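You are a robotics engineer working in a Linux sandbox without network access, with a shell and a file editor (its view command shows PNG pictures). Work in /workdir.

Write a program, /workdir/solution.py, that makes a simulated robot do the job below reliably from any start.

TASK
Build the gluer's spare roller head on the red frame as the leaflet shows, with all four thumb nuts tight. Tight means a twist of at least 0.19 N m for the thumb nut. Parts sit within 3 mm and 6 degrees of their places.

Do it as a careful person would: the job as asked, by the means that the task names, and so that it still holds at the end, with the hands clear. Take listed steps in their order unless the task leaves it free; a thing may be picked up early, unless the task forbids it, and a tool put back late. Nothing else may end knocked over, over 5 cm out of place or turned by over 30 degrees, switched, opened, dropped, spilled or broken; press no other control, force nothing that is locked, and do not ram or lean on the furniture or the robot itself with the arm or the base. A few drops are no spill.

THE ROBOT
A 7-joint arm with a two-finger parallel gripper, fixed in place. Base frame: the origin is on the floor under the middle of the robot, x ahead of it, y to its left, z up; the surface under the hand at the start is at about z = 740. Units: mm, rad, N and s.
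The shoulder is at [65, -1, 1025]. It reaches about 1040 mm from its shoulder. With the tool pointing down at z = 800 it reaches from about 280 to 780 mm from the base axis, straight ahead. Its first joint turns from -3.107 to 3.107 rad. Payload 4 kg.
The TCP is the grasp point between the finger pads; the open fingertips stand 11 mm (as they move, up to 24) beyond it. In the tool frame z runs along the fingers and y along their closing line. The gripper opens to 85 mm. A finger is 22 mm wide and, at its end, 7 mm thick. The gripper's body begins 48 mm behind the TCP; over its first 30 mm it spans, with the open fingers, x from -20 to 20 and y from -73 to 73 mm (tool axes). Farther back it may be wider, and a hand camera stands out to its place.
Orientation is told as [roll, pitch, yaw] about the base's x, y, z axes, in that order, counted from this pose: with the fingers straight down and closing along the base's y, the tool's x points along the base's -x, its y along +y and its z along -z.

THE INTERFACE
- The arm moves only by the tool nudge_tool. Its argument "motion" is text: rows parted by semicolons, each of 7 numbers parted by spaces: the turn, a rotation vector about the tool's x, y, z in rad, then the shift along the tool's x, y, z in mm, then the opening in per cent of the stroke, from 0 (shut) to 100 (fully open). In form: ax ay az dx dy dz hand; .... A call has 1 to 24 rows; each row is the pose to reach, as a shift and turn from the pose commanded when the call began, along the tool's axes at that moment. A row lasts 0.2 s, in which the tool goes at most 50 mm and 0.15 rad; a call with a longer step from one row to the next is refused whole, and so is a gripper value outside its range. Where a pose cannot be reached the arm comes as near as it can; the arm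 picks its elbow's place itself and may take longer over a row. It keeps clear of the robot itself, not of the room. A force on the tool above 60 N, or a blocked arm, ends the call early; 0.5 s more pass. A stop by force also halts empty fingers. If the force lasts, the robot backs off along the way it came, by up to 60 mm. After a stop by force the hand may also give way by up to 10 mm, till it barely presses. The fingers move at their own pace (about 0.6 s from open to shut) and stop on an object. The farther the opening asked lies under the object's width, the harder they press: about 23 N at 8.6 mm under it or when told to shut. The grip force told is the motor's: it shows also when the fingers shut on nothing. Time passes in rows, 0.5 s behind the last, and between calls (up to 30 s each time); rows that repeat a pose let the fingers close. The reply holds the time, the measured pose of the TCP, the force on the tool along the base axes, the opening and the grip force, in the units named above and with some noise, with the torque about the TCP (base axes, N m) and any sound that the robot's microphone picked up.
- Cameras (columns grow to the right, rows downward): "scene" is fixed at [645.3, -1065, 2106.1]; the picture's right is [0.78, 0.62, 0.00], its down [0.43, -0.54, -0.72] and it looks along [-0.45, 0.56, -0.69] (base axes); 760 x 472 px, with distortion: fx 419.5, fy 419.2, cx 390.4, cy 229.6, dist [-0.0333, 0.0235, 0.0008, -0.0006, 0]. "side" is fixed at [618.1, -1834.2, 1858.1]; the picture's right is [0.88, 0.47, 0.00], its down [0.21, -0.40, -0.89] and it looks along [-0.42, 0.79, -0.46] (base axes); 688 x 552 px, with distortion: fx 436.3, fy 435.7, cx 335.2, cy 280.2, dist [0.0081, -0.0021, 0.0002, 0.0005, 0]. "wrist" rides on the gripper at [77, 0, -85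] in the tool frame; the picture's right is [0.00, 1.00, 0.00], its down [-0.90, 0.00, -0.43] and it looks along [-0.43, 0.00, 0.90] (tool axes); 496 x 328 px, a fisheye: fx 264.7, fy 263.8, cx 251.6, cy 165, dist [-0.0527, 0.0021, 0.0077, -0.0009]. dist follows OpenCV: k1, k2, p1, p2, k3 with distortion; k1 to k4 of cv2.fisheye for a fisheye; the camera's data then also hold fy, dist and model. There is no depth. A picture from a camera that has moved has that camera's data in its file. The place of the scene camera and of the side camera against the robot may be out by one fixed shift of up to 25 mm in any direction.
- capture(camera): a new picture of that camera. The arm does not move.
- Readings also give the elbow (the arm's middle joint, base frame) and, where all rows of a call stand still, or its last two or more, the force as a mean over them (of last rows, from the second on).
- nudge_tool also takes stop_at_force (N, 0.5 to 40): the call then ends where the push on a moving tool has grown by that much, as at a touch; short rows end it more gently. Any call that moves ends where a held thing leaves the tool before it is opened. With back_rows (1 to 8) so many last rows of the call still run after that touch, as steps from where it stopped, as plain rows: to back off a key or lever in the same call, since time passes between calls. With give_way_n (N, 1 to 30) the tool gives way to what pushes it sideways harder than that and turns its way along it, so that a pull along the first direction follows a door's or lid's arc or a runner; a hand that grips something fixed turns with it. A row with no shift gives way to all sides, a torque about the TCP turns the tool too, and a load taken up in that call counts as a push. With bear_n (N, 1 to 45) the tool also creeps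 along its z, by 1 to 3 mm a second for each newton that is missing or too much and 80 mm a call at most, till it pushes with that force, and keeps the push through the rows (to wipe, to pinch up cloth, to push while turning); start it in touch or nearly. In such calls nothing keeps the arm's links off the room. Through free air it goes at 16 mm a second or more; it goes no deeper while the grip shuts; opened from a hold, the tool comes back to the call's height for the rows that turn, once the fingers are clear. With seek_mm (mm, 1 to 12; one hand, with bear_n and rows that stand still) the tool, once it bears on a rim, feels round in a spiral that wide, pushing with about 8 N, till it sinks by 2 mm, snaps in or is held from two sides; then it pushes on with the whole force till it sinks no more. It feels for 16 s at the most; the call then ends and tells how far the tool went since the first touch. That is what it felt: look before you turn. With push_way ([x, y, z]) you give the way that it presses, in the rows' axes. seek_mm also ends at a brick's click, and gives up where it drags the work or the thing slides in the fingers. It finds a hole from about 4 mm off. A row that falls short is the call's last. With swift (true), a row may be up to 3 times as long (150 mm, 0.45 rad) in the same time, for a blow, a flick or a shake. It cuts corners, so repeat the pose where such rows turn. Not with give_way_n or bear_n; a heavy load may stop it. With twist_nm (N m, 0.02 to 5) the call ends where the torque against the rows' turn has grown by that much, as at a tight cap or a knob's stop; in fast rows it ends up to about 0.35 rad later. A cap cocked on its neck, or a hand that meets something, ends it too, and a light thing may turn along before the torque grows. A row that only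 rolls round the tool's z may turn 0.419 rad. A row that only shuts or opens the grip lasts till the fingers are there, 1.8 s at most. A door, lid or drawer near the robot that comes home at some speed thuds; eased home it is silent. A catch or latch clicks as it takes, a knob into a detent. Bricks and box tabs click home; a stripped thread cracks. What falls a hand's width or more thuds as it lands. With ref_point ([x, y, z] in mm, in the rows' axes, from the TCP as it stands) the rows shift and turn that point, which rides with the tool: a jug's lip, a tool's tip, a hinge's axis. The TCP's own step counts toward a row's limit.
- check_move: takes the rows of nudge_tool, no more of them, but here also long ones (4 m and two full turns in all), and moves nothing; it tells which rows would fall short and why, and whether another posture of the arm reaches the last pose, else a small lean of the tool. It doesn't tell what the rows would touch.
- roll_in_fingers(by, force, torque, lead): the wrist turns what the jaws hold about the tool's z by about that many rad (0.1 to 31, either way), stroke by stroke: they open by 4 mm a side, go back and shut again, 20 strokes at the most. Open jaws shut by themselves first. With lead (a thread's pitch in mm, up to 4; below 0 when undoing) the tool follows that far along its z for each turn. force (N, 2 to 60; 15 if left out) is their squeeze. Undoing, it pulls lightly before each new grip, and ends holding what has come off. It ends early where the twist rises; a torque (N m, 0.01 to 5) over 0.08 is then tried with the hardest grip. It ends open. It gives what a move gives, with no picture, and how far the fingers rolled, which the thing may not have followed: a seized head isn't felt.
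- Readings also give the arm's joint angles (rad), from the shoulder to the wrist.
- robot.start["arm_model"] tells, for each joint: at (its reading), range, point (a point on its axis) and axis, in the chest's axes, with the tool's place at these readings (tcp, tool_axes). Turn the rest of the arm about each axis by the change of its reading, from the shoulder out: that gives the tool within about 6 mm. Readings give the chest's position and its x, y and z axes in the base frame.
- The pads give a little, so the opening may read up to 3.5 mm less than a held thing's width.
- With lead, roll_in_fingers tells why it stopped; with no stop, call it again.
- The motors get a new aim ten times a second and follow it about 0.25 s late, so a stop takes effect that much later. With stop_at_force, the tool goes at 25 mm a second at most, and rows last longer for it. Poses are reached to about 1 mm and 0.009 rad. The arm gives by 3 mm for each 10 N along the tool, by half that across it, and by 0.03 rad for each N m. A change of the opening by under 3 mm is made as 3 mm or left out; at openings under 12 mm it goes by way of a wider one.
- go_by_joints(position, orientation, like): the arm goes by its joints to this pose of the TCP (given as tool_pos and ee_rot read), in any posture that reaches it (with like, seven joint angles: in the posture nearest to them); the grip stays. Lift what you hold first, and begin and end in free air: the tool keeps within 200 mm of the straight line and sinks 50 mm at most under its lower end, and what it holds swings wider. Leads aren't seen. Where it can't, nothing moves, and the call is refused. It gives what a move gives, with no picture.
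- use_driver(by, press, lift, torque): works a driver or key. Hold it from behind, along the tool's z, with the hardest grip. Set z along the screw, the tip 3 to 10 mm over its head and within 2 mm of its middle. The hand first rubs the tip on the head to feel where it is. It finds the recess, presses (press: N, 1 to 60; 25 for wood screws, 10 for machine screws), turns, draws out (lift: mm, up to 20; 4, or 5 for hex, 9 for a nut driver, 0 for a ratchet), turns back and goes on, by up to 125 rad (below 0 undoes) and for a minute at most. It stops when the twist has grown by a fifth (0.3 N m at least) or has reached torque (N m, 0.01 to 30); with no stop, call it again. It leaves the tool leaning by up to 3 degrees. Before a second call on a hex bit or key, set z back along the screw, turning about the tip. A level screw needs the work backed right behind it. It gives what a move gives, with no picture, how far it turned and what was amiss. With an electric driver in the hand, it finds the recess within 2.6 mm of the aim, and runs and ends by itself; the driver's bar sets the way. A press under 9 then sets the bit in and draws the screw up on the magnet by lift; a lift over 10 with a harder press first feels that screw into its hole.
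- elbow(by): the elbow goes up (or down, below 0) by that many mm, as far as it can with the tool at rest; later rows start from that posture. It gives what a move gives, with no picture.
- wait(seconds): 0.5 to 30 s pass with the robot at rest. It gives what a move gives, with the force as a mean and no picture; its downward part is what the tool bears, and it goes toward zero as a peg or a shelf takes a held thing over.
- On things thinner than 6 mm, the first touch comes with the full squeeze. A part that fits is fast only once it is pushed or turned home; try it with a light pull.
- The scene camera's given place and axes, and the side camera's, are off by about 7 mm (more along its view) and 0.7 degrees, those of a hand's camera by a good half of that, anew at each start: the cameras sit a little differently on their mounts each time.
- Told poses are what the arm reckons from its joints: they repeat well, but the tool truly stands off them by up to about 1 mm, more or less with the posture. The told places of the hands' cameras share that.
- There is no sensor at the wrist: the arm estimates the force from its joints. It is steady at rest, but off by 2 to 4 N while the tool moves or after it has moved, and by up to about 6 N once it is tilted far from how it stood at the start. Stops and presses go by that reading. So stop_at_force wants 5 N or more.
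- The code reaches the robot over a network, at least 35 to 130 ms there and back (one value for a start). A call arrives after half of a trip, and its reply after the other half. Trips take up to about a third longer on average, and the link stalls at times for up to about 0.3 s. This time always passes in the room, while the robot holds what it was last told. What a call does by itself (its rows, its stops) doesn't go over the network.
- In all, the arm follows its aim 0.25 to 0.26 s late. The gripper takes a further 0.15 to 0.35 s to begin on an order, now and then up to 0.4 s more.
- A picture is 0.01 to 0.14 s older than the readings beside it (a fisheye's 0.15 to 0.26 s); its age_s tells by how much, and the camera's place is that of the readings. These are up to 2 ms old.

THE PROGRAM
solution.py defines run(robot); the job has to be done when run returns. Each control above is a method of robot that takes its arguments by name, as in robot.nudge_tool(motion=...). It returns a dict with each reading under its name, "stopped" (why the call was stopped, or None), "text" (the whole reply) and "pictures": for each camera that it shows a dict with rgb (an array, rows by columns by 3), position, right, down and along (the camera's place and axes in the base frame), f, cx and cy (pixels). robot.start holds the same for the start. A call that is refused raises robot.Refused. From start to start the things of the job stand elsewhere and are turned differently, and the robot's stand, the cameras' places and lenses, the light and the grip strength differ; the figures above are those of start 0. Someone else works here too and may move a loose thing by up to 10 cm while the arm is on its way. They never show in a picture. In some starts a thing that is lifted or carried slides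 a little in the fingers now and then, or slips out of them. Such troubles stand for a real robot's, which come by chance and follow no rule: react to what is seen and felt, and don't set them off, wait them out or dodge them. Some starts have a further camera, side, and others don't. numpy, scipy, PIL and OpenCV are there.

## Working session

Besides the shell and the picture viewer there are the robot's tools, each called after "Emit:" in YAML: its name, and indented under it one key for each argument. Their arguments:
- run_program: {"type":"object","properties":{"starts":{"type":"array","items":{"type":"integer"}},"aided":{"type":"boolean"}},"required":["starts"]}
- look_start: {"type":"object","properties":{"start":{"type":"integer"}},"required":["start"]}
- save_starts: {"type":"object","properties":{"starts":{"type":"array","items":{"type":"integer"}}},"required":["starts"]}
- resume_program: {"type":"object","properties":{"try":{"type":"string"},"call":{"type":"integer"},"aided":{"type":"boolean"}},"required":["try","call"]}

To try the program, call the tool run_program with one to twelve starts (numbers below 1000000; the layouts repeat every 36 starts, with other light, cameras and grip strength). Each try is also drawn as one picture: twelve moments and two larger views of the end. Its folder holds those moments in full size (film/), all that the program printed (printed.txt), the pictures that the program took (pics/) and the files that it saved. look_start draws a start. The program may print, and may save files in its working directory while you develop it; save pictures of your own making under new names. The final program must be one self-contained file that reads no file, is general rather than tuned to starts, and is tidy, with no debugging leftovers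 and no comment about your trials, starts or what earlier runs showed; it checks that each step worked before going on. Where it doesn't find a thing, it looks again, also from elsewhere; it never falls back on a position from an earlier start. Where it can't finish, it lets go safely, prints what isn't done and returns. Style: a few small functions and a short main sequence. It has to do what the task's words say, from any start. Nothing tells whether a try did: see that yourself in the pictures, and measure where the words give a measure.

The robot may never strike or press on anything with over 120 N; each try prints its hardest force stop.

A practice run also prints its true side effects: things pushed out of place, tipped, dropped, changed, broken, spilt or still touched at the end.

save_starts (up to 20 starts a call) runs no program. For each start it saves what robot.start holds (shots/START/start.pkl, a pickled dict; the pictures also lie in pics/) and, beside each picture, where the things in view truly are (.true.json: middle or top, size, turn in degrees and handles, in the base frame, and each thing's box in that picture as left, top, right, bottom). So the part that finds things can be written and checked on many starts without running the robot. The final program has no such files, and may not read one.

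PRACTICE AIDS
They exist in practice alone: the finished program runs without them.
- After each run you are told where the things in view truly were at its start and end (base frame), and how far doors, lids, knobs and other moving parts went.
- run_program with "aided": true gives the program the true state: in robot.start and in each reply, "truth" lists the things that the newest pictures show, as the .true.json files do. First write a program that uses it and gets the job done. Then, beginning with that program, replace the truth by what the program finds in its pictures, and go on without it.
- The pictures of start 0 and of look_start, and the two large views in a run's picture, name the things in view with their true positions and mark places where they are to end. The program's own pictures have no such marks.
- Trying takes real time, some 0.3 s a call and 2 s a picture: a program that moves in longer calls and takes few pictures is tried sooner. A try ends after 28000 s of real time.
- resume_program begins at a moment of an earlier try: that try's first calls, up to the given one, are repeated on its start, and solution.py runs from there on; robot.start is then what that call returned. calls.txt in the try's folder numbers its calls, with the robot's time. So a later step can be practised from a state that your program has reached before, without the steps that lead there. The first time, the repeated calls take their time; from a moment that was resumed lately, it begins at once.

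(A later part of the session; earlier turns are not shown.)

Emit:
run_program:
  starts: [0,1,3,4,5,11,12,14,15,16,17,19]
  aided: true

```text
start 0: the program ran to its end; ended at 51 s after 31 calls; force stops 0; side effects: none; picture: runs/007_start0/film.png
truly, at the start (base frame, mm): roller frame middle [480.0, 292.0, 823.0], turned -45.0 degrees; glue trough middle [804.0, 126.0, 762.0], turned -164.0 degrees; short bearing block middle [297.0, 305.0, 750.0], turned 117.0 degrees; tall bearing block middle [112.0, 513.0, 773.0], turned -177.0 degrees; keeper block middle [176.0, 470.0, 759.0], turned -48.0 degrees; green buffer middle [127.0, 328.0, 749.0], turned -37.0 degrees; bridge bar middle [74.0, 449.0, 763.0], turned 45.0 degrees; short bearing block middle [540.0, 80.0, 760.0], turned -45.0 degrees; tall bearing block middle [644.0, -16.0, 773.0], turned -30.0 degrees; keeper block middle [667.0, -47.0, 759.0], turned -45.0 degrees; green buffer middle [547.0, -6.0, 758.0], turned 145.0 degrees; bridge bar middle [491.0, 32.0, 763.0], turned 45.0 degrees; ribbed glue roller middle [245.0, 493.0, 775.0], turned -45.0 degrees; chrome roller middle [663.0, 76.0, 775.0], turned -45.0 degrees; brass feed plate middle [308.0, 574.0, 764.0], turned -174.0 degrees; stripper comb middle [710.0, 253.0, 753.0], turned 110.0 degrees
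truly, at the end (base frame, mm): roller frame middle [480.0, 292.0, 823.0], turned -45.0 degrees; glue trough middle [804.0, 126.0, 762.0], turned -164.0 degrees; short bearing block middle [297.0, 305.0, 750.0], turned 117.0 degrees; tall bearing block middle [112.0, 513.0, 773.0], turned -177.0 degrees; keeper block middle [176.0, 470.0, 759.0], turned -48.0 degrees; green buffer middle [127.0, 328.0, 749.0], turned -37.0 degrees; bridge bar middle [74.0, 449.0, 763.0], turned 45.0 degrees; short bearing block middle [540.0, 80.0, 760.0], turned -45.0 degrees; tall bearing block middle [644.0, -16.0, 773.0], turned -30.0 degrees; keeper block middle [667.0, -47.0, 759.0], turned -45.0 degrees; green buffer middle [547.0, -6.0, 758.0], turned 145.0 degrees; bridge bar middle [491.0, 32.0, 763.0], turned 45.0 degrees; ribbed glue roller middle [245.0, 493.0, 775.0], turned -45.0 degrees; chrome roller middle [663.0, 76.0, 775.0], turned -45.0 degrees; brass feed plate middle [308.0, 574.0, 764.0], turned -174.0 degrees; stripper comb middle [710.0, 253.0, 753.0], turned 110.0 degrees

start 1: the program ran to its end; ended at 48 s after 31 calls; force stops 0; side effects: none; picture: runs/007_start1/film.png
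truly, at the start (base frame, mm): roller frame middle [501.0, 316.0, 823.0], turned -131.0 degrees; glue trough middle [883.0, 195.0, 761.0], turned -89.0 degrees; short bearing block middle [359.0, 407.0, 760.0], turned 127.0 degrees; tall bearing block middle [212.0, 578.0, 773.0], turned -29.0 degrees; keeper block middle [269.0, 496.0, 759.0], turned -9.0 degrees; green buffer middle [223.0, 440.0, 758.0], turned -7.0 degrees; bridge bar middle [145.0, 520.0, 763.0], turned 45.0 degrees; short bearing block middle [610.0, 151.0, 760.0], turned -45.0 degrees; tall bearing block middle [666.0, 106.0, 773.0], turned -144.0 degrees; keeper block middle [706.0, -18.0, 759.0], turned 143.0 degrees; green buffer middle [740.0, 13.0, 758.0], turned -59.0 degrees; bridge bar middle [562.0, 103.0, 763.0], turned 45.0 degrees; ribbed glue roller middle [316.0, 564.0, 775.0], turned -45.0 degrees; chrome roller middle [733.0, 146.0, 775.0], turned -45.0 degrees; brass feed plate middle [392.0, 713.0, 753.0], turned -59.0 degrees; stripper comb middle [777.0, 299.0, 755.0], turned -50.0 degrees
truly, at the end (base frame, mm): roller frame middle [501.0, 316.0, 823.0], turned -131.0 degrees; glue trough middle [883.0, 195.0, 761.0], turned -89.0 degrees; short bearing block middle [359.0, 407.0, 760.0], turned 127.0 degrees; tall bearing block middle [212.0, 578.0, 773.0], turned -29.0 degrees; keeper block middle [269.0, 496.0, 759.0], turned -9.0 degrees; green buffer middle [223.0, 440.0, 758.0], turned -7.0 degrees; bridge bar middle [145.0, 520.0, 763.0], turned 45.0 degrees; short bearing block middle [610.0, 151.0, 760.0], turned -45.0 degrees; tall bearing block middle [666.0, 106.0, 773.0], turned -144.0 degrees; keeper block middle [706.0, -18.0, 759.0], turned 143.0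 degrees; green buffer middle [740.0, 13.0, 758.0], turned -59.0 degrees; bridge bar middle [562.0, 103.0, 763.0], turned 45.0 degrees; ribbed glue roller middle [316.0, 564.0, 775.0], turned -45.0 degrees; chrome roller middle [733.0, 146.0, 775.0], turned -45.0 degrees; brass feed plate middle [392.0, 713.0, 753.0], turned -59.0 degrees; stripper comb middle [777.0, 299.0, 755.0], turned -50.0 degrees

start 3: the program ran to its end; ended at 48 s after 31 calls; force stops 0; side effects: none; picture: runs/007_start3/film.png
truly, at the start (base frame, mm): roller frame middle [416.0, 462.0, 823.0], turned 44.0 degrees; glue trough middle [795.0, 343.0, 762.0], turned -112.0 degrees; short bearing block middle [271.0, 551.0, 760.0], turned 123.0 degrees; tall bearing block middle [116.0, 581.0, 769.0], turned -32.0 degrees; keeper block middle [37.0, 636.0, 750.0], turned 57.0 degrees; green buffer middle [169.0, 625.0, 758.0], turned 125.0 degrees; bridge bar middle [93.0, 682.0, 763.0], turned 38.0 degrees; short bearing block middle [552.0, 303.0, 760.0], turned -148.0 degrees; tall bearing block middle [641.0, 210.0, 773.0], turned -100.0 degrees; keeper block middle [667.0, 165.0, 759.0], turned -45.0 degrees; green buffer middle [584.0, 232.0, 758.0], turned -131.0 degrees; bridge bar middle [491.0, 244.0, 763.0], turned 45.0 degrees; ribbed glue roller middle [268.0, 706.0, 775.0], turned -52.0 degrees; chrome roller middle [663.0, 288.0, 775.0], turned -45.0 degrees; brass feed plate middle [362.0, 821.0, 755.0], turned 172.0 degrees; stripper comb middle [673.0, 404.0, 765.0], turned -45.0 degrees
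truly, at the end (base frame, mm): roller frame middle [416.0, 462.0, 823.0], turned 44.0 degrees; glue trough middle [795.0, 343.0, 762.0], turned -112.0 degrees; short bearing block middle [271.0, 551.0, 760.0], turned 123.0 degrees; tall bearing block middle [116.0, 581.0, 769.0], turned -32.0 degrees; keeper block middle [37.0, 636.0, 750.0], turned 57.0 degrees; green buffer middle [169.0, 625.0, 758.0], turned 125.0 degrees; bridge bar middle [93.0, 682.0, 763.0], turned 38.0 degrees; short bearing block middle [552.0, 303.0, 760.0], turned -148.0 degrees; tall bearing block middle [641.0, 210.0, 773.0], turned -100.0 degrees; keeper block middle [667.0, 165.0, 759.0], turned -45.0 degrees; green buffer middle [584.0, 232.0, 758.0], turned -131.0 degrees; bridge bar middle [491.0, 244.0, 763.0], turned 45.0 degrees; ribbed glue roller middle [268.0, 706.0, 775.0], turned -52.0 degrees; chrome roller middle [663.0, 288.0, 775.0], turned -45.0 degrees; brass feed plate middle [362.0, 821.0, 755.0], turned 172.0 degrees; stripper comb middle [673.0, 404.0, 765.0], turned -45.0 degrees

start 4: the program ran to its end; ended at 49 s after 31 calls; force stops 0; side effects: none; picture: runs/007_start4/film.png
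truly, at the start (base frame, mm): roller frame middle [559.0, 464.0, 823.0], turned -122.0 degrees; glue trough middle [883.0, 265.0, 762.0], turned -45.0 degrees; short bearing block middle [351.0, 526.0, 760.0], turned 91.0 degrees; tall bearing block middle [213.0, 643.0, 773.0], turned -16.0 degrees; keeper block middle [200.0, 561.0, 759.0], turned -36.0 degrees; green buffer middle [316.0, 580.0, 758.0], turned -177.0 degrees; bridge bar middle [162.0, 617.0, 763.0], turned 48.0 degrees; short bearing block middle [681.0, 248.0, 760.0], turned 82.0 degrees; tall bearing block middle [736.0, 162.0, 773.0], turned -157.0 degrees; keeper block middle [773.0, 129.0, 759.0], turned -45.0 degrees; green buffer middle [658.0, 148.0, 758.0], turned -45.0 degrees; bridge bar middle [598.0, 209.0, 763.0], turned 45.0 degrees; ribbed glue roller middle [330.0, 671.0, 775.0], turned -42.0 degrees; chrome roller middle [769.0, 252.0, 775.0], turned -45.0 degrees; brass feed plate middle [406.0, 753.0, 756.0], turned 65.0 degrees; stripper comb middle [811.0, 430.0, 753.0], turned -55.0 degrees
truly, at the end (base frame, mm): roller frame middle [559.0, 464.0, 823.0], turned -122.0 degrees; glue trough middle [883.0, 265.0, 762.0], turned -45.0 degrees; short bearing block middle [351.0, 526.0, 760.0], turned 91.0 degrees; tall bearing block middle [213.0, 643.0, 773.0], turned -16.0 degrees; keeper block middle [200.0, 561.0, 759.0], turned -36.0 degrees; green buffer middle [316.0, 580.0, 758.0], turned -177.0 degrees; bridge bar middle [162.0, 617.0, 763.0], turned 48.0 degrees; short bearing block middle [681.0, 248.0, 760.0], turned 82.0 degrees; tall bearing block middle [736.0, 162.0, 773.0], turned -157.0 degrees; keeper block middle [773.0, 129.0, 759.0], turned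 -45.0 degrees; green buffer middle [658.0, 148.0, 758.0], turned -45.0 degrees; bridge bar middle [598.0, 209.0, 763.0], turned 45.0 degrees; ribbed glue roller middle [330.0, 671.0, 775.0], turned -42.0 degrees; chrome roller middle [769.0, 252.0, 775.0], turned -45.0 degrees; brass feed plate middle [406.0, 753.0, 756.0], turned 65.0 degrees; stripper comb middle [811.0, 430.0, 753.0], turned -55.0 degrees

start 5: the program ran to its end; ended at 46 s after 31 calls; force stops 0; side effects: none; picture: runs/007_start5/film.png
truly, at the start (base frame, mm): roller frame middle [420.0, 381.0, 823.0], turned -134.0 degrees; glue trough middle [812.0, 194.0, 762.0], turned -45.0 degrees; short bearing block middle [294.0, 480.0, 760.0], turned -111.0 degrees; tall bearing block middle [130.0, 590.0, 773.0], turned -72.0 degrees; keeper block middle [164.0, 449.0, 758.0], turned 148.0 degrees; green buffer middle [227.0, 493.0, 758.0], turned 41.0 degrees; bridge bar middle [108.0, 549.0, 763.0], turned 46.0 degrees; short bearing block middle [575.0, 186.0, 760.0], turned -45.0 degrees; tall bearing block middle [581.0, 71.0, 773.0], turned 173.0 degrees; keeper block middle [637.0, 6.0, 759.0], turned -140.0 degrees; green buffer middle [595.0, 141.0, 758.0], turned 69.0 degrees; bridge bar middle [527.0, 138.0, 763.0], turned 45.0 degrees; ribbed glue roller middle [278.0, 594.0, 775.0], turned -44.0 degrees; chrome roller middle [698.0, 182.0, 775.0], turned -45.0 degrees; brass feed plate middle [333.0, 710.0, 760.0], turned -42.0 degrees; stripper comb middle [753.0, 354.0, 753.0], turned -94.0 degrees
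truly, at the end (base frame, mm): roller frame middle [420.0, 381.0, 823.0], turned -134.0 degrees; glue trough middle [812.0, 194.0, 762.0], turned -45.0 degrees; short bearing block middle [294.0, 480.0, 760.0], turned -111.0 degrees; tall bearing block middle [130.0, 590.0, 773.0], turned -72.0 degrees; keeper block middle [164.0, 449.0, 758.0], turned 148.0 degrees; green buffer middle [227.0, 493.0, 758.0], turned 41.0 degrees; bridge bar middle [108.0, 549.0, 763.0], turned 46.0 degrees; short bearing block middle [575.0, 186.0, 760.0], turned -45.0 degrees; tall bearing block middle [581.0, 71.0, 773.0], turned 173.0 degrees; keeper block middle [637.0, 6.0, 759.0], turned -140.0 degrees; green buffer middle [595.0, 141.0, 758.0], turned 69.0 degrees; bridge bar middle [527.0, 138.0, 763.0], turned 45.0 degrees; ribbed glue roller middle [278.0, 594.0, 775.0], turned -44.0 degrees; chrome roller middle [698.0, 182.0, 775.0], turned -45.0 degrees; brass feed plate middle [333.0, 710.0, 760.0], turned -42.0 degrees; stripper comb middle [753.0, 354.0, 753.0], turned -94.0 degrees
STOP [ 432.6  189.5 1061.6] time: 1.9
tool_pos: [-38.7, 374.1, 1080.2]
ee_rot: [0.001, 0.0, 0.0]
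wrist_force: [0.0, 0.0, -0.2]
ft_torque: [-0.01, -0.02, -0.01]
gripper_width: 85.1
gripper_force: 0.2
joint angles: [1.353, 0.23, -0.604, 1.529, 0.133, 1.422, 1.178]
elbow: [85.9, 89.0, 1434.9]
joints allow a turn about the tool's z of: [0.0, -2.793]
chest position: [-0.0, 0.1, 1024.9]
chest axes: [[1.0, 0.0, 0.0], [0.0, 1.0, 0.0], [0.0, 0.0, 1.0]]
stops so far: 1
stopped in row 1: the arm was blocked (arm near the robot's body); the commanded pose is now the measured one

start 11: the program ran to its end; ended at 49 s after 31 calls; force stops 0; side effects: none; picture: runs/007_start11/film.png
truly, at the start (base frame, mm): roller frame middle [507.0, 329.0, 823.0], turned -54.0 degrees; glue trough middle [812.0, 124.0, 762.0], turned -45.0 degrees; short bearing block middle [398.0, 445.0, 760.0], turned -64.0 degrees; tall bearing block middle [188.0, 419.0, 773.0], turned -14.0 degrees; keeper block middle [115.0, 417.0, 755.0], turned -42.0 degrees; green buffer middle [144.0, 392.0, 749.0], turned 11.0 degrees; bridge bar middle [110.0, 484.0, 763.0], turned 45.0 degrees; short bearing block middle [575.0, 115.0, 760.0], turned -45.0 degrees; tall bearing block middle [598.0, 59.0, 773.0], turned 45.0 degrees; keeper block middle [702.0, -12.0, 759.0], turned -45.0 degrees; green buffer middle [635.0, 88.0, 758.0], turned 46.0 degrees; bridge bar middle [527.0, 67.0, 763.0], turned 45.0 degrees; ribbed glue roller middle [281.0, 528.0, 775.0], turned -45.0 degrees; chrome roller middle [698.0, 111.0, 775.0], turned -45.0 degrees; brass feed plate middle [393.0, 561.0, 756.0], turned 28.0 degrees; stripper comb middle [763.0, 285.0, 752.0], turned 111.0 degrees
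truly, at the end (base frame, mm): roller frame middle [507.0, 329.0, 823.0], turned -54.0 degrees; glue trough middle [812.0, 124.0, 762.0], turned -45.0 degrees; short bearing block middle [398.0, 445.0, 760.0], turned -64.0 degrees; tall bearing block middle [188.0, 419.0, 773.0], turned -14.0 degrees; keeper block middle [115.0, 417.0, 755.0], turned -42.0 degrees; green buffer middle [144.0, 392.0, 749.0], turned 11.0 degrees; bridge bar middle [110.0, 484.0, 763.0], turned 45.0 degrees; short bearing block middle [575.0, 115.0, 760.0], turned -45.0 degrees; tall bearing block middle [598.0, 59.0, 773.0], turned 45.0 degrees; keeper block middle [702.0, -12.0, 759.0], turned -45.0 degrees; green buffer middle [635.0, 88.0, 758.0], turned 46.0 degrees; bridge bar middle [527.0, 67.0, 763.0], turned 45.0 degrees; ribbed glue roller middle [281.0, 528.0, 775.0], turned -45.0 degrees; chrome roller middle [698.0, 111.0, 775.0], turned -45.0 degrees; brass feed plate middle [393.0, 561.0, 756.0], turned 28.0 degrees; stripper comb middle [763.0, 285.0, 752.0], turned 111.0 degrees

start 12: the program ran to its end; ended at 48 s after 31 calls; force stops 0; side effects: none; picture: runs/007_start12/film.png
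truly, at the start (base frame, mm): roller frame middle [566.0, 391.0, 823.0], turned 55.0 degrees; glue trough middle [876.0, 217.0, 762.0], turned -43.0 degrees; short bearing block middle [405.0, 463.0, 760.0], turned 31.0 degrees; tall bearing block middle [278.0, 453.0, 773.0], turned 149.0 degrees; keeper block middle [213.0, 588.0, 759.0], turned 34.0 degrees; green buffer middle [194.0, 485.0, 749.0], turned 46.0 degrees; bridge bar middle [186.0, 558.0, 763.0], turned 45.0 degrees; short bearing block middle [646.0, 188.0, 760.0], turned -126.0 degrees; tall bearing block middle [704.0, 138.0, 773.0], turned -43.0 degrees; keeper block middle [770.0, 77.0, 759.0], turned -43.0 degrees; green buffer middle [691.0, 34.0, 758.0], turned 155.0 degrees; bridge bar middle [592.0, 149.0, 763.0], turned 47.0 degrees; ribbed glue roller middle [357.0, 602.0, 775.0], turned -45.0 degrees; chrome roller middle [761.0, 200.0, 775.0], turned -43.0 degrees; brass feed plate middle [426.0, 700.0, 762.0], turned -147.0 degrees; stripper comb middle [825.0, 369.0, 754.0], turned -78.0 degrees
truly, at the end (base frame, mm): roller frame middle [566.0, 391.0, 823.0], turned 55.0 degrees; glue trough middle [876.0, 217.0, 762.0], turned -43.0 degrees; short bearing block middle [405.0, 463.0, 760.0], turned 31.0 degrees; tall bearing block middle [278.0, 453.0, 773.0], turned 149.0 degrees; keeper block middle [213.0, 588.0, 759.0], turned 34.0 degrees; green buffer middle [194.0, 485.0, 749.0], turned 46.0 degrees; bridge bar middle [186.0, 558.0, 763.0], turned 45.0 degrees; short bearing block middle [646.0, 188.0, 760.0], turned -126.0 degrees; tall bearing block middle [704.0, 138.0, 773.0], turned -43.0 degrees; keeper block middle [770.0, 77.0, 759.0], turned -43.0 degrees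; green buffer middle [691.0, 34.0, 758.0], turned 155.0 degrees; bridge bar middle [592.0, 149.0, 763.0], turned 47.0 degrees; ribbed glue roller middle [357.0, 602.0, 775.0], turned -45.0 degrees; chrome roller middle [761.0, 200.0, 775.0], turned -43.0 degrees; brass feed plate middle [426.0, 700.0, 762.0], turned -147.0 degrees; stripper comb middle [825.0, 369.0, 754.0], turned -78.0 degrees

start 14: the program ran to its end; ended at 48 s after 31 calls; force stops 0; side effects: none; picture: runs/007_start14/film.png
truly, at the start (base frame, mm): roller frame middle [472.0, 265.0, 823.0], turned 53.0 degrees; glue trough middle [807.0, 128.0, 761.0], turned 116.0 degrees; short bearing block middle [372.0, 341.0, 751.0], turned -40.0 degrees; tall bearing block middle [127.0, 526.0, 773.0], turned -111.0 degrees; keeper block middle [155.0, 428.0, 759.0], turned 105.0 degrees; green buffer middle [242.0, 426.0, 758.0], turned 25.0 degrees; bridge bar middle [82.0, 449.0, 763.0], turned 50.0 degrees; short bearing block middle [557.0, 48.0, 760.0], turned -166.0 degrees; tall bearing block middle [610.0, -15.0, 773.0], turned 13.0 degrees; keeper block middle [650.0, -42.0, 759.0], turned -45.0 degrees; green buffer middle [552.0, -28.0, 758.0], turned -45.0 degrees; bridge bar middle [491.0, 32.0, 763.0], turned 45.0 degrees; ribbed glue roller middle [248.0, 508.0, 775.0], turned -40.0 degrees; chrome roller middle [663.0, 76.0, 775.0], turned -45.0 degrees; brass feed plate middle [327.0, 648.0, 753.0], turned 100.0 degrees; stripper comb middle [678.0, 216.0, 763.0], turned 161.0 degrees
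truly, at the end (base frame, mm): roller frame middle [472.0, 265.0, 823.0], turned 53.0 degrees; glue trough middle [807.0, 128.0, 761.0], turned 116.0 degrees; short bearing block middle [372.0, 341.0, 751.0], turned -40.0 degrees; tall bearing block middle [127.0, 526.0, 773.0], turned -111.0 degrees; keeper block middle [155.0, 428.0, 759.0], turned 105.0 degrees; green buffer middle [242.0, 426.0, 758.0], turned 25.0 degrees; bridge bar middle [82.0, 449.0, 763.0], turned 50.0 degrees; short bearing block middle [557.0, 48.0, 760.0], turned -166.0 degrees; tall bearing block middle [610.0, -15.0, 773.0], turned 13.0 degrees; keeper block middle [650.0, -42.0, 759.0], turned -45.0 degrees; green buffer middle [552.0, -28.0, 758.0], turned -45.0 degrees; bridge bar middle [491.0, 32.0, 763.0], turned 45.0 degrees; ribbed glue roller middle [248.0, 508.0, 775.0], turned -40.0 degrees; chrome roller middle [663.0, 76.0, 775.0], turned -45.0 degrees; brass feed plate middle [327.0, 648.0, 753.0], turned 100.0 degrees; stripper comb middle [678.0, 216.0, 763.0], turned 161.0 degrees

start 15: the program ran to its end; ended at 47 s after 31 calls; force stops 0; side effects: none; picture: runs/007_start15/film.png
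truly, at the start (base frame, mm): roller frame middle [449.0, 387.0, 823.0], turned -130.0 degrees; glue trough middle [812.0, 265.0, 762.0], turned -45.0 degrees; short bearing block middle [336.0, 496.0, 756.0], turned 23.0 degrees; tall bearing block middle [172.0, 568.0, 773.0], turned 105.0 degrees; keeper block middle [155.0, 691.0, 759.0], turned 135.0 degrees; green buffer middle [105.0, 568.0, 749.0], turned 20.0 degrees; bridge bar middle [119.0, 641.0, 763.0], turned 42.0 degrees; short bearing block middle [575.0, 257.0, 760.0], turned -45.0 degrees; tall bearing block middle [640.0, 180.0, 773.0], turned 92.0 degrees; keeper block middle [702.0, 129.0, 759.0], turned -45.0 degrees; green buffer middle [587.0, 148.0, 758.0], turned -45.0 degrees; bridge bar middle [527.0, 209.0, 763.0], turned 45.0 degrees; ribbed glue roller middle [292.0, 676.0, 775.0], turned -48.0 degrees; chrome roller middle [698.0, 252.0, 775.0], turned -45.0 degrees; brass feed plate middle [399.0, 845.0, 747.0], turned -151.0 degrees; stripper comb middle [680.0, 379.0, 765.0], turned 153.0 degrees
truly, at the end (base frame, mm): roller frame middle [449.0, 387.0, 823.0], turned -130.0 degrees; glue trough middle [812.0, 265.0, 762.0], turned -45.0 degrees; short bearing block middle [336.0, 496.0, 756.0], turned 23.0 degrees; tall bearing block middle [172.0, 568.0, 773.0], turned 105.0 degrees; keeper block middle [155.0, 691.0, 759.0], turned 135.0 degrees; green buffer middle [105.0, 568.0, 749.0], turned 20.0 degrees; bridge bar middle [119.0, 641.0, 763.0], turned 42.0 degrees; short bearing block middle [575.0, 257.0, 760.0], turned -45.0 degrees; tall bearing block middle [640.0, 180.0, 773.0], turned 92.0 degrees; keeper block middle [702.0, 129.0, 759.0], turned -45.0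 degrees; green buffer middle [587.0, 148.0, 758.0], turned -45.0 degrees; bridge bar middle [527.0, 209.0, 763.0], turned 45.0 degrees; ribbed glue roller middle [292.0, 676.0, 775.0], turned -48.0 degrees; chrome roller middle [698.0, 252.0, 775.0], turned -45.0 degrees; brass feed plate middle [399.0, 845.0, 747.0], turned -151.0 degrees; stripper comb middle [680.0, 379.0, 765.0], turned 153.0 degrees

start 16: the program ran to its end; ended at 50 s after 31 calls; force stops 0; side effects: none; picture: runs/007_start16/film.png
truly, at the start (base frame, mm): roller frame middle [461.0, 358.0, 823.0], turned 72.0 degrees; glue trough middle [821.0, 196.0, 762.0], turned -47.0 degrees; short bearing block middle [316.0, 453.0, 760.0], turned 71.0 degrees; tall bearing block middle [214.0, 547.0, 773.0], turned 24.0 degrees; keeper block middle [118.0, 486.0, 754.0], turned -155.0 degrees; green buffer middle [150.0, 573.0, 758.0], turned 86.0 degrees; bridge bar middle [110.0, 555.0, 763.0], turned 45.0 degrees; short bearing block middle [583.0, 194.0, 760.0], turned -47.0 degrees; tall bearing block middle [604.0, 141.0, 773.0], turned -34.0 degrees; keeper block middle [698.0, 46.0, 759.0], turned 136.0 degrees; green buffer middle [658.0, 154.0, 758.0], turned 55.0 degrees; bridge bar middle [534.0, 148.0, 763.0], turned 43.0 degrees; ribbed glue roller middle [281.0, 599.0, 775.0], turned -45.0 degrees; chrome roller middle [706.0, 186.0, 775.0], turned -47.0 degrees; brass feed plate middle [358.0, 717.0, 758.0], turned -9.0 degrees; stripper comb middle [856.0, 306.0, 747.0], turned -153.0 degrees
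truly, at the end (base frame, mm): roller frame middle [461.0, 358.0, 823.0], turned 72.0 degrees; glue trough middle [821.0, 196.0, 762.0], turned -47.0 degrees; short bearing block middle [316.0, 453.0, 760.0], turned 71.0 degrees; tall bearing block middle [214.0, 547.0, 773.0], turned 24.0 degrees; keeper block middle [118.0, 486.0, 754.0], turned -155.0 degrees; green buffer middle [150.0, 573.0, 758.0], turned 86.0 degrees; bridge bar middle [110.0, 555.0, 763.0], turned 45.0 degrees; short bearing block middle [583.0, 194.0, 760.0], turned -47.0 degrees; tall bearing block middle [604.0, 141.0, 773.0], turned -34.0 degrees; keeper block middle [698.0, 46.0, 759.0], turned 136.0 degrees; green buffer middle [658.0, 154.0, 758.0], turned 55.0 degrees; bridge bar middle [534.0, 148.0, 763.0], turned 43.0 degrees; ribbed glue roller middle [281.0, 599.0, 775.0], turned -45.0 degrees; chrome roller middle [706.0, 186.0, 775.0], turned -47.0 degrees; brass feed plate middle [358.0, 717.0, 758.0], turned -9.0 degrees; stripper comb middle [856.0, 306.0, 747.0], turned -153.0 degrees

start 17: the program ran to its end; ended at 51 s after 31 calls; force stops 0; side effects: none; picture: runs/007_start17/film.png
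truly, at the start (base frame, mm): roller frame middle [423.0, 430.0, 823.0], turned -143.0 degrees; glue trough middle [813.0, 332.0, 758.0], turned 34.0 degrees; short bearing block middle [308.0, 549.0, 757.0], turned 70.0 degrees; tall bearing block middle [87.0, 674.0, 773.0], turned -45.0 degrees; keeper block middle [115.0, 562.0, 759.0], turned -10.0 degrees; green buffer middle [91.0, 508.0, 749.0], turned 142.0 degrees; bridge bar middle [39.0, 626.0, 763.0], turned 45.0 degrees; short bearing block middle [523.0, 243.0, 760.0], turned -1.0 degrees; tall bearing block middle [571.0, 173.0, 773.0], turned -69.0 degrees; keeper block middle [580.0, 68.0, 759.0], turned 152.0 degrees; green buffer middle [499.0, 163.0, 758.0], turned 44.0 degrees; bridge bar middle [456.0, 209.0, 763.0], turned 45.0 degrees; ribbed glue roller middle [210.0, 670.0, 775.0], turned -45.0 degrees; chrome roller middle [627.0, 252.0, 775.0], turned -45.0 degrees; brass feed plate middle [280.0, 776.0, 761.0], turned -119.0 degrees; stripper comb middle [687.0, 407.0, 754.0], turned 169.0 degrees
truly, at the end (base frame, mm): roller frame middle [423.0, 430.0, 823.0], turned -143.0 degrees; glue trough middle [813.0, 332.0, 758.0], turned 34.0 degrees; short bearing block middle [308.0, 549.0, 757.0], turned 70.0 degrees; tall bearing block middle [87.0, 674.0, 773.0], turned -45.0 degrees; keeper block middle [115.0, 562.0, 759.0], turned -10.0 degrees; green buffer middle [91.0, 508.0, 749.0], turned 142.0 degrees; bridge bar middle [39.0, 626.0, 763.0], turned 45.0 degrees; short bearing block middle [523.0, 243.0, 760.0], turned -1.0 degrees; tall bearing block middle [571.0, 173.0, 773.0], turned -69.0 degrees; keeper block middle [580.0, 68.0, 759.0], turned 152.0 degrees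; green buffer middle [499.0, 163.0, 758.0], turned 44.0 degrees; bridge bar middle [456.0, 209.0, 763.0], turned 45.0 degrees; ribbed glue roller middle [210.0, 670.0, 775.0], turned -45.0 degrees; chrome roller middle [627.0, 252.0, 775.0], turned -45.0 degrees; brass feed plate middle [280.0, 776.0, 761.0], turned -119.0 degrees; stripper comb middle [687.0, 407.0, 754.0], turned 169.0 degrees

start 19: the program ran to its end; ended at 49 s after 31 calls; force stops 0; side effects: none; picture: runs/007_start19/film.png
truly, at the start (base frame, mm): roller frame middle [451.0, 427.0, 823.0], turned -46.0 degrees; glue trough middle [808.0, 354.0, 753.0], turned 94.0 degrees; short bearing block middle [311.0, 469.0, 750.0], turned 124.0 degrees; tall bearing block middle [141.0, 514.0, 773.0], turned 122.0 degrees; keeper block middle [122.0, 652.0, 759.0], turned 70.0 degrees; green buffer middle [235.0, 552.0, 758.0], turned -66.0 degrees; bridge bar middle [74.0, 590.0, 763.0], turned 45.0 degrees; short bearing block middle [540.0, 221.0, 760.0], turned -45.0 degrees; tall bearing block middle [612.0, 45.0, 773.0], turned -76.0 degrees; keeper block middle [667.0, 94.0, 759.0], turned -45.0 degrees; green buffer middle [579.0, 199.0, 758.0], turned 58.0 degrees; bridge bar middle [491.0, 173.0, 763.0], turned 45.0 degrees; ribbed glue roller middle [245.0, 634.0, 775.0], turned -45.0 degrees; chrome roller middle [663.0, 217.0, 775.0], turned -45.0 degrees; brass feed plate middle [402.0, 731.0, 752.0], turned 102.0 degrees; stripper comb middle [673.0, 334.0, 765.0], turned -45.0 degrees
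truly, at the end (base frame, mm): roller frame middle [451.0, 427.0, 823.0], turned -46.0 degrees; glue trough middle [808.0, 354.0, 753.0], turned 94.0 degrees; short bearing block middle [311.0, 469.0, 750.0], turned 124.0 degrees; tall bearing block middle [141.0, 514.0, 773.0], turned 122.0 degrees; keeper block middle [122.0, 652.0, 759.0], turned 70.0 degrees; green buffer middle [235.0, 552.0, 758.0], turned -66.0 degrees; bridge bar middle [74.0, 590.0, 763.0], turned 45.0 degrees; short bearing block middle [540.0, 221.0, 760.0], turned -45.0 degrees; tall bearing block middle [612.0, 45.0, 773.0], turned -76.0 degrees; keeper block middle [667.0, 94.0, 759.0], turned -45.0 degrees; green buffer middle [579.0, 199.0, 758.0], turned 58.0 degrees; bridge bar middle [491.0, 173.0, 763.0], turned 45.0 degrees; ribbed glue roller middle [245.0, 634.0, 775.0], turned -45.0 degrees; chrome roller middle [663.0, 217.0, 775.0], turned -45.0 degrees; brass feed plate middle [402.0, 731.0, 752.0], turned 102.0 degrees; stripper comb middle [673.0, 334.0, 765.0], turned -45.0 degrees
```

```bash
ls /workdir/runs
```

```text
002_start1
003_start0
004_start2
005_start2
006_start2
007_start0
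007_start1
007_start11
007_start12
007_start14
007_start15
007_start16
007_start17
007_start19
007_start3
007_start4
007_start5
```

```bash
cd /workdir && ls && ls dev runs && cat dev/core.py && cat dev/base.py
```

```text
dev
pics
runs
shots
solution.py
start0
dev:
ba.py
base.py
cam.py
core.py
dims.py
dims2.py
leaf.py
show.py

runs:
002_start1
003_start0
004_start2
005_start2
006_start2
007_start0
007_start1
007_start11
007_start12
007_start14
007_start15
007_start16
007_start17
007_start19
007_start3
007_start4
007_start5
import numpy as np, cv2
from scipy.spatial.transform import Rotation

def turn(w): return Rotation.from_rotvec(w).as_matrix()
def rotvec(R): return Rotation.from_matrix(R).as_rotvec()
def pose(p=(0,0,0), R=np.eye(3)):
    T=np.eye(4); T[:3,:3]=R; T[:3,3]=p; return T
def yawed(a): return turn([0,0,a])
def apply(T,P): return np.asarray(P,float)@T[:3,:3].T+T[:3,3]
def inv(T): return pose(-T[:3,:3].T@T[:3,3],T[:3,:3].T)

class Shape:
    """boxes (x0,x1,y0,y1,z0,z1); rods (axis,u,v,r,lo,hi); holes like rods"""
    def __init__(s,boxes=(),rods=(),holes=(),step=1.5):
        b=np.array(boxes,float).reshape(-1,3,2); s.lo,s.hi=b.min(2),b.max(2)
        s.rods,s.holes,s.step=list(rods),list(holes),step
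        P,T,ID=[np.zeros((0,3))],[np.zeros((0,3))],[]
        for n,(lo,hi) in enumerate(zip(s.lo,s.hi)):
            for a in range(3):
                u,v=(a+1)%3,(a+2)%3; k=max(1,int((hi[a]-lo[a])/step))
                for fu in (0,1):
                    for fv in (0,1):
                        f=np.zeros((k,3)); f[:,a]=(np.arange(k)+.5)/k; f[:,u]=fu; f[:,v]=fv
                        p=lo+f*(hi-lo); E=np.eye(3)
                        q=[s.inside(p+.1*(i*E[u]+j*E[v])) for i,j in ((1,1),(1,-1),(-1,-1),(-1,1))]
                        ok=np.sum(q,0)%2==1
                        P.append(p[ok]); T.append(np.tile(E[a],(ok.sum(),1))); ID+=[(0,n,*x) for x in f[ok]]
        for kind,L in ((1,s.rods),(2,s.holes)):
            for n,(a,u,v,r,lo,hi) in enumerate(L):
                k=max(10,int(2*np.pi*r/step)); t=np.arange(k)*2*np.pi/k
                for e,h in enumerate((lo,hi)):
                    P.append(np.roll(np.c_[np.full(k,h),u+r*np.cos(t),v+r*np.sin(t)],a,1))
                    T.append(np.roll(np.c_[0*t,-np.sin(t),np.cos(t)],a,1)); ID+=[(kind,n,x,e,0) for x in t]
        s.P,s.T,s.ID=np.vstack(P),np.vstack(T),np.array(ID).reshape(-1,5)
    def inside(s,P):
        return ((P[:,None]>s.lo)&(P[:,None]<s.hi)).all(2).any(1)
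    def blocks(s,eye,P,shrink=.15):
        d=eye-P; d[np.abs(d)<1e-6]=1e-6
        a,b=(s.lo+shrink-P[:,None])/d[:,None],(s.hi-shrink-P[:,None])/d[:,None]
        hit=(np.maximum(np.minimum(a,b).max(2),0)<np.minimum(np.maximum(a,b).min(2),1)).any(1)
        for ax,u,v,r,lo,hi in s.rods:
            p,e=np.roll(P,-ax,1)-[0,u,v],np.roll(d,-ax,1)
            A=(e[:,1:]**2).sum(1); B=(p[:,1:]*e[:,1:]).sum(1); D=B*B-A*((p[:,1:]**2).sum(1)-(r-shrink)**2)
            q=np.sqrt(np.maximum(D,0)); t0,t1=(lo+shrink-p[:,0])/e[:,0],(hi-shrink-p[:,0])/e[:,0]
            hit|=(D>0)&(np.maximum(np.maximum((-B-q)/A,np.minimum(t0,t1)),0)<np.minimum(np.minimum((-B+q)/A,np.maximum(t0,t1)),1))
        return hit
    def outline(s,eye,ids=False):
        P,T,ID=[s.P],[s.T],[s.ID]
        for n,(a,u,v,r,lo,hi) in enumerate(s.rods):
            e=np.roll(eye,-a)[1:]-[u,v]; k=max(1,int((hi-lo)/s.step)); f=(np.arange(k)+.5)/k
            for sg in (1,-1):
                t=np.arctan2(e[1],e[0])+sg*np.arccos(min(1,r/np.hypot(*e)))
                P.append(np.roll(np.c_[lo+f*(hi-lo),np.full(k,u+r*np.cos(t)),np.full(k,v+r*np.sin(t))],a,1))
                T.append(np.tile(np.eye(3)[a],(k,1))); ID.append(np.c_[np.ones(k),np.full(k,n),np.full(k,t),f,f*0])
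        P,T,ID=np.vstack(P),np.vstack(T),np.vstack(ID)
        ok=~s.blocks(eye,P)
        return (P[ok],T[ok],ID[ok]) if ids else (P[ok],T[ok])
    def at(s,ID):
        out=np.zeros((len(ID),3)); n=ID[:,1].astype(int); m=ID[:,0]==0
        out[m]=s.lo[n[m]]+ID[m,2:]*(s.hi-s.lo)[n[m]]
        for kind,L in ((1,s.rods),(2,s.holes)):
            for j,(a,u,v,r,lo,hi) in enumerate(L):
                m=(ID[:,0]==kind)&(n==j); t=ID[m,2]
                out[m]=np.roll(np.c_[lo+ID[m,3]*(hi-lo),u+r*np.cos(t),v+r*np.sin(t)],a,1)
        return out

def mirrored(box,axes):
    out=[tuple(box)]
    for a in axes:
        out+=[tuple(-v if i//2==a else v for i,v in enumerate(b)) for b in out]
    return out

def tip(w): return 11+np.sqrt(57.5**2-(w/2-5.5)**2)-44
def fingers(w):
    z=tip(w); h=w/2
    return Shape(mirrored((-11.5,11.5,h-.5,h+8,z-38,z+.5),[1])+mirrored((-9,9,h,h+16,z-38,z-5),[1])+mirrored((-21,21,h-1,h+35,z-100,z-37),[1])+[(-21,21,-45,45,-100,-47)],step=50)

class View:
    def __init__(s,p,mount=np.zeros(6)):
        s.p=p; U,_,Vt=np.linalg.svd(np.array([p['right'],p['down'],p['along']]).T)
        s.told=pose(p['position'],U@Vt); s.remount(mount)
        s.img=cv2.GaussianBlur(p['rgb'].astype(np.float32),(0,0),.5)
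        s.tool=s.told@inv(CAMERA); s.hand=fingers(p['width'])
    def remount(s,m): s.T=s.told@pose(m[:3],turn(np.array(m[3:6])/100)); s.eye=s.T[:3,3]
    def project(s,P):
        c=(P-s.eye)@s.T[:3,:3]; k=s.p['dist']
        r=np.hypot(c[...,0],c[...,1])+1e-9; t=np.arctan2(r,c[...,2]); t2=t*t
        g=t*(1+t2*(k[0]+t2*(k[1]+t2*(k[2]+t2*k[3]))))/r
        return np.stack([s.p['cx']+s.p['f']*c[...,0]*g,s.p['cy']+s.p['fy']*c[...,1]*g],-1)
    def sees(s,P,others=()):
        uv=s.project(P); ok=(uv>4).all(1)&(uv<np.array(s.img.shape[1::-1])-5).all(1)
        for sh,T in [(s.hand,s.tool),*others]:
            Ti=inv(T); ok&=~sh.blocks(apply(Ti,s.eye),apply(Ti,P),0)
        return ok
    def sample(s,uv):
        uv=uv.astype(np.float32); sh=uv.shape[:-1]; uv=uv.reshape(sh[0],-1,2)
        return cv2.remap(s.img,uv[...,0],uv[...,1],cv2.INTER_LINEAR,borderMode=cv2.BORDER_REPLICATE).reshape(*sh,3)
    def match(s,P,T,reach):
        uv=s.project(P); t=s.project(P+.1*T)-uv; L=np.linalg.norm(t,axis=1); t/=L[:,None]+1e-9
        n=np.c_[-t[:,1],t[:,0]]; k=np.arange(-np.ceil(reach*2)*.5-1,reach+1.3,.5)
        prof=s.sample(uv[:,None,None]+k[:,None,None]*n[:,None,None]+np.array([-1,0,1])[:,None]*t[:,None,None]).mean(2)
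        g=np.linalg.norm(prof[:,2:]-prof[:,:-2],axis=2); k=k[1:-1]
        a,b,c=g[:,:-2],g[:,1:-1],g[:,2:]; k=k[1:-1]
        val=((b>=a)&(b>c))*b/(b+12)*np.exp(-.5*(k/(reach*.6))**2)
        j=val.argmax(1); i=np.arange(len(P)); a,b,c=a[i,j],b[i,j],c[i,j]
        d=k[j]+.25*np.clip((a-c)/np.minimum(a-2*b+c,-1e-6),-1,1)
        w=(val[i,j]>0)*np.clip((b-2)/15,0,1)*np.minimum(1,L/.1*np.linalg.norm(P-s.eye,axis=1)/s.p['f']*1.5)
        return uv,n,d,w
s_=np.array([[0,1,0],[-.9022,0,-.4314],[-.4314,0,.9022]]).T
CAMERA=pose([77,0,-85],s_)

def draw(v,shape,T,sc=4,pad=12,others=()):
    P,_=shape.outline(apply(inv(T),v.eye)); P=apply(T,P); uv=v.project(P); ok=v.sees(P,others)
    im=v.p['rgb'][:,:,::-1]; x0,y0=np.clip(uv.min(0)-pad,0,[470,300]).astype(int); x1,y1=np.maximum(uv.max(0)+pad,[x0+20,y0+20]).astype(int)
    im=cv2.resize(np.ascontiguousarray(im[y0:y1,x0:x1]),None,fx=sc,fy=sc,interpolation=cv2.INTER_CUBIC)
    for q in ((uv[ok]-[x0,y0]+.5)*sc-.5): cv2.circle(im,tuple(int(x) for x in q*8),7,(255,255,0),-1,cv2.LINE_AA,3)
    return im
import numpy as np, cv2, pickle
from scipy.spatial.transform import Rotation as Rot
R0=np.diag([-1.,1.,-1.]); CAM=np.array([77.,0,-85]); ALONG=np.array([-.4314,0,.9022]); SH=np.array([60.,0,1025])
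def rv(w): return Rot.from_rotvec(w).as_matrix()
def Rz(a): return rv([0,0,a])
def rot(rpy): return Rot.from_euler('xyz',rpy).as_matrix()@R0
def down(yaw,tilt=0.): return Rz(yaw)@rv([0,-tilt,0])@R0
def wrap(a): return (a+np.pi)%(2*np.pi)-np.pi
def split(p,R):
    z=R[:,2]; ax=np.cross([0,0,-1.],z); s=np.linalg.norm(ax); lean=ax/(s+1e-12)*np.arctan2(s,-z[2])
    U=rv(-lean)@R@R0; w=p-309.5*z-SH; az=np.arctan2(w[1],w[0])
    return lean, az, wrap(np.arctan2(U[1,0],U[0,0])-az+np.pi)
def reach(p,R): return np.linalg.norm(p-309.5*R[:,2]-SH)
class Arm:
    def __init__(s,robot):
        s.r=robot; s.last=robot.start; s.sync(); s.hand=100.; s.pics=[]
    def sync(s):
        s.p=np.array(s.last['tool_pos'],float); s.R=rot(s.last['ee_rot'])
    def follow(s,poses,**kw):
        for i in range(0,len(poses),24):
            ch=poses[i:i+24]
            rows=[np.r_[Rot.from_matrix(s.R.T@R).as_rotvec(),s.R.T@(p-s.p),s.hand] for p,R in ch]
            s.last=s.r.nudge_tool(motion='; '.join(' '.join('%.4f'%v for v in r) for r in rows),**kw)
            s.p,s.R=ch[-1]
            if s.last['stopped'] or np.linalg.norm(s.p-s.last['tool_pos'])>4:
                print('STOP',s.p.round(1),s.last['text']); s.sync(); return s.last
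        return s.last
    def move(s,p=None,R=None,hand=None,step=40,turn=0.125,hold=0,**kw):
        p=s.p if p is None else np.array(p,float); R=s.R if R is None else R
        if hand is not None: s.hand=hand
        l0,a0,y0=split(s.p,s.R); l1,a1,y1=split(p,R)
        n=max(1,int(np.ceil(max(np.linalg.norm(p-s.p)/step,(abs(y1+a1-y0-a0)+np.linalg.norm(l1-l0))/turn))))
        poses=[]
        for i in range(1,n+1):
            t=i/n
            poses.append((s.p+t*(p-s.p),rv(l0+t*(l1-l0))@Rz((1-t)*(y0+a0)+t*(y1+a1)-np.pi)@R0))
        return s.follow(poses+[poses[-1]]*hold,**kw)
    def snap(s,tag=None):
        c=s.r.capture(camera='wrist'); p=dict(c['pictures']['wrist']); p['tag']=tag
        p['tool_pos']=s.last['tool_pos'];p['ee_rot']=s.last['ee_rot'];p['truth']=c.get('truth');p['width']=s.last['gripper_width'];p['joints']=s.last['joint angles']
        s.pics.append(p); return p
```

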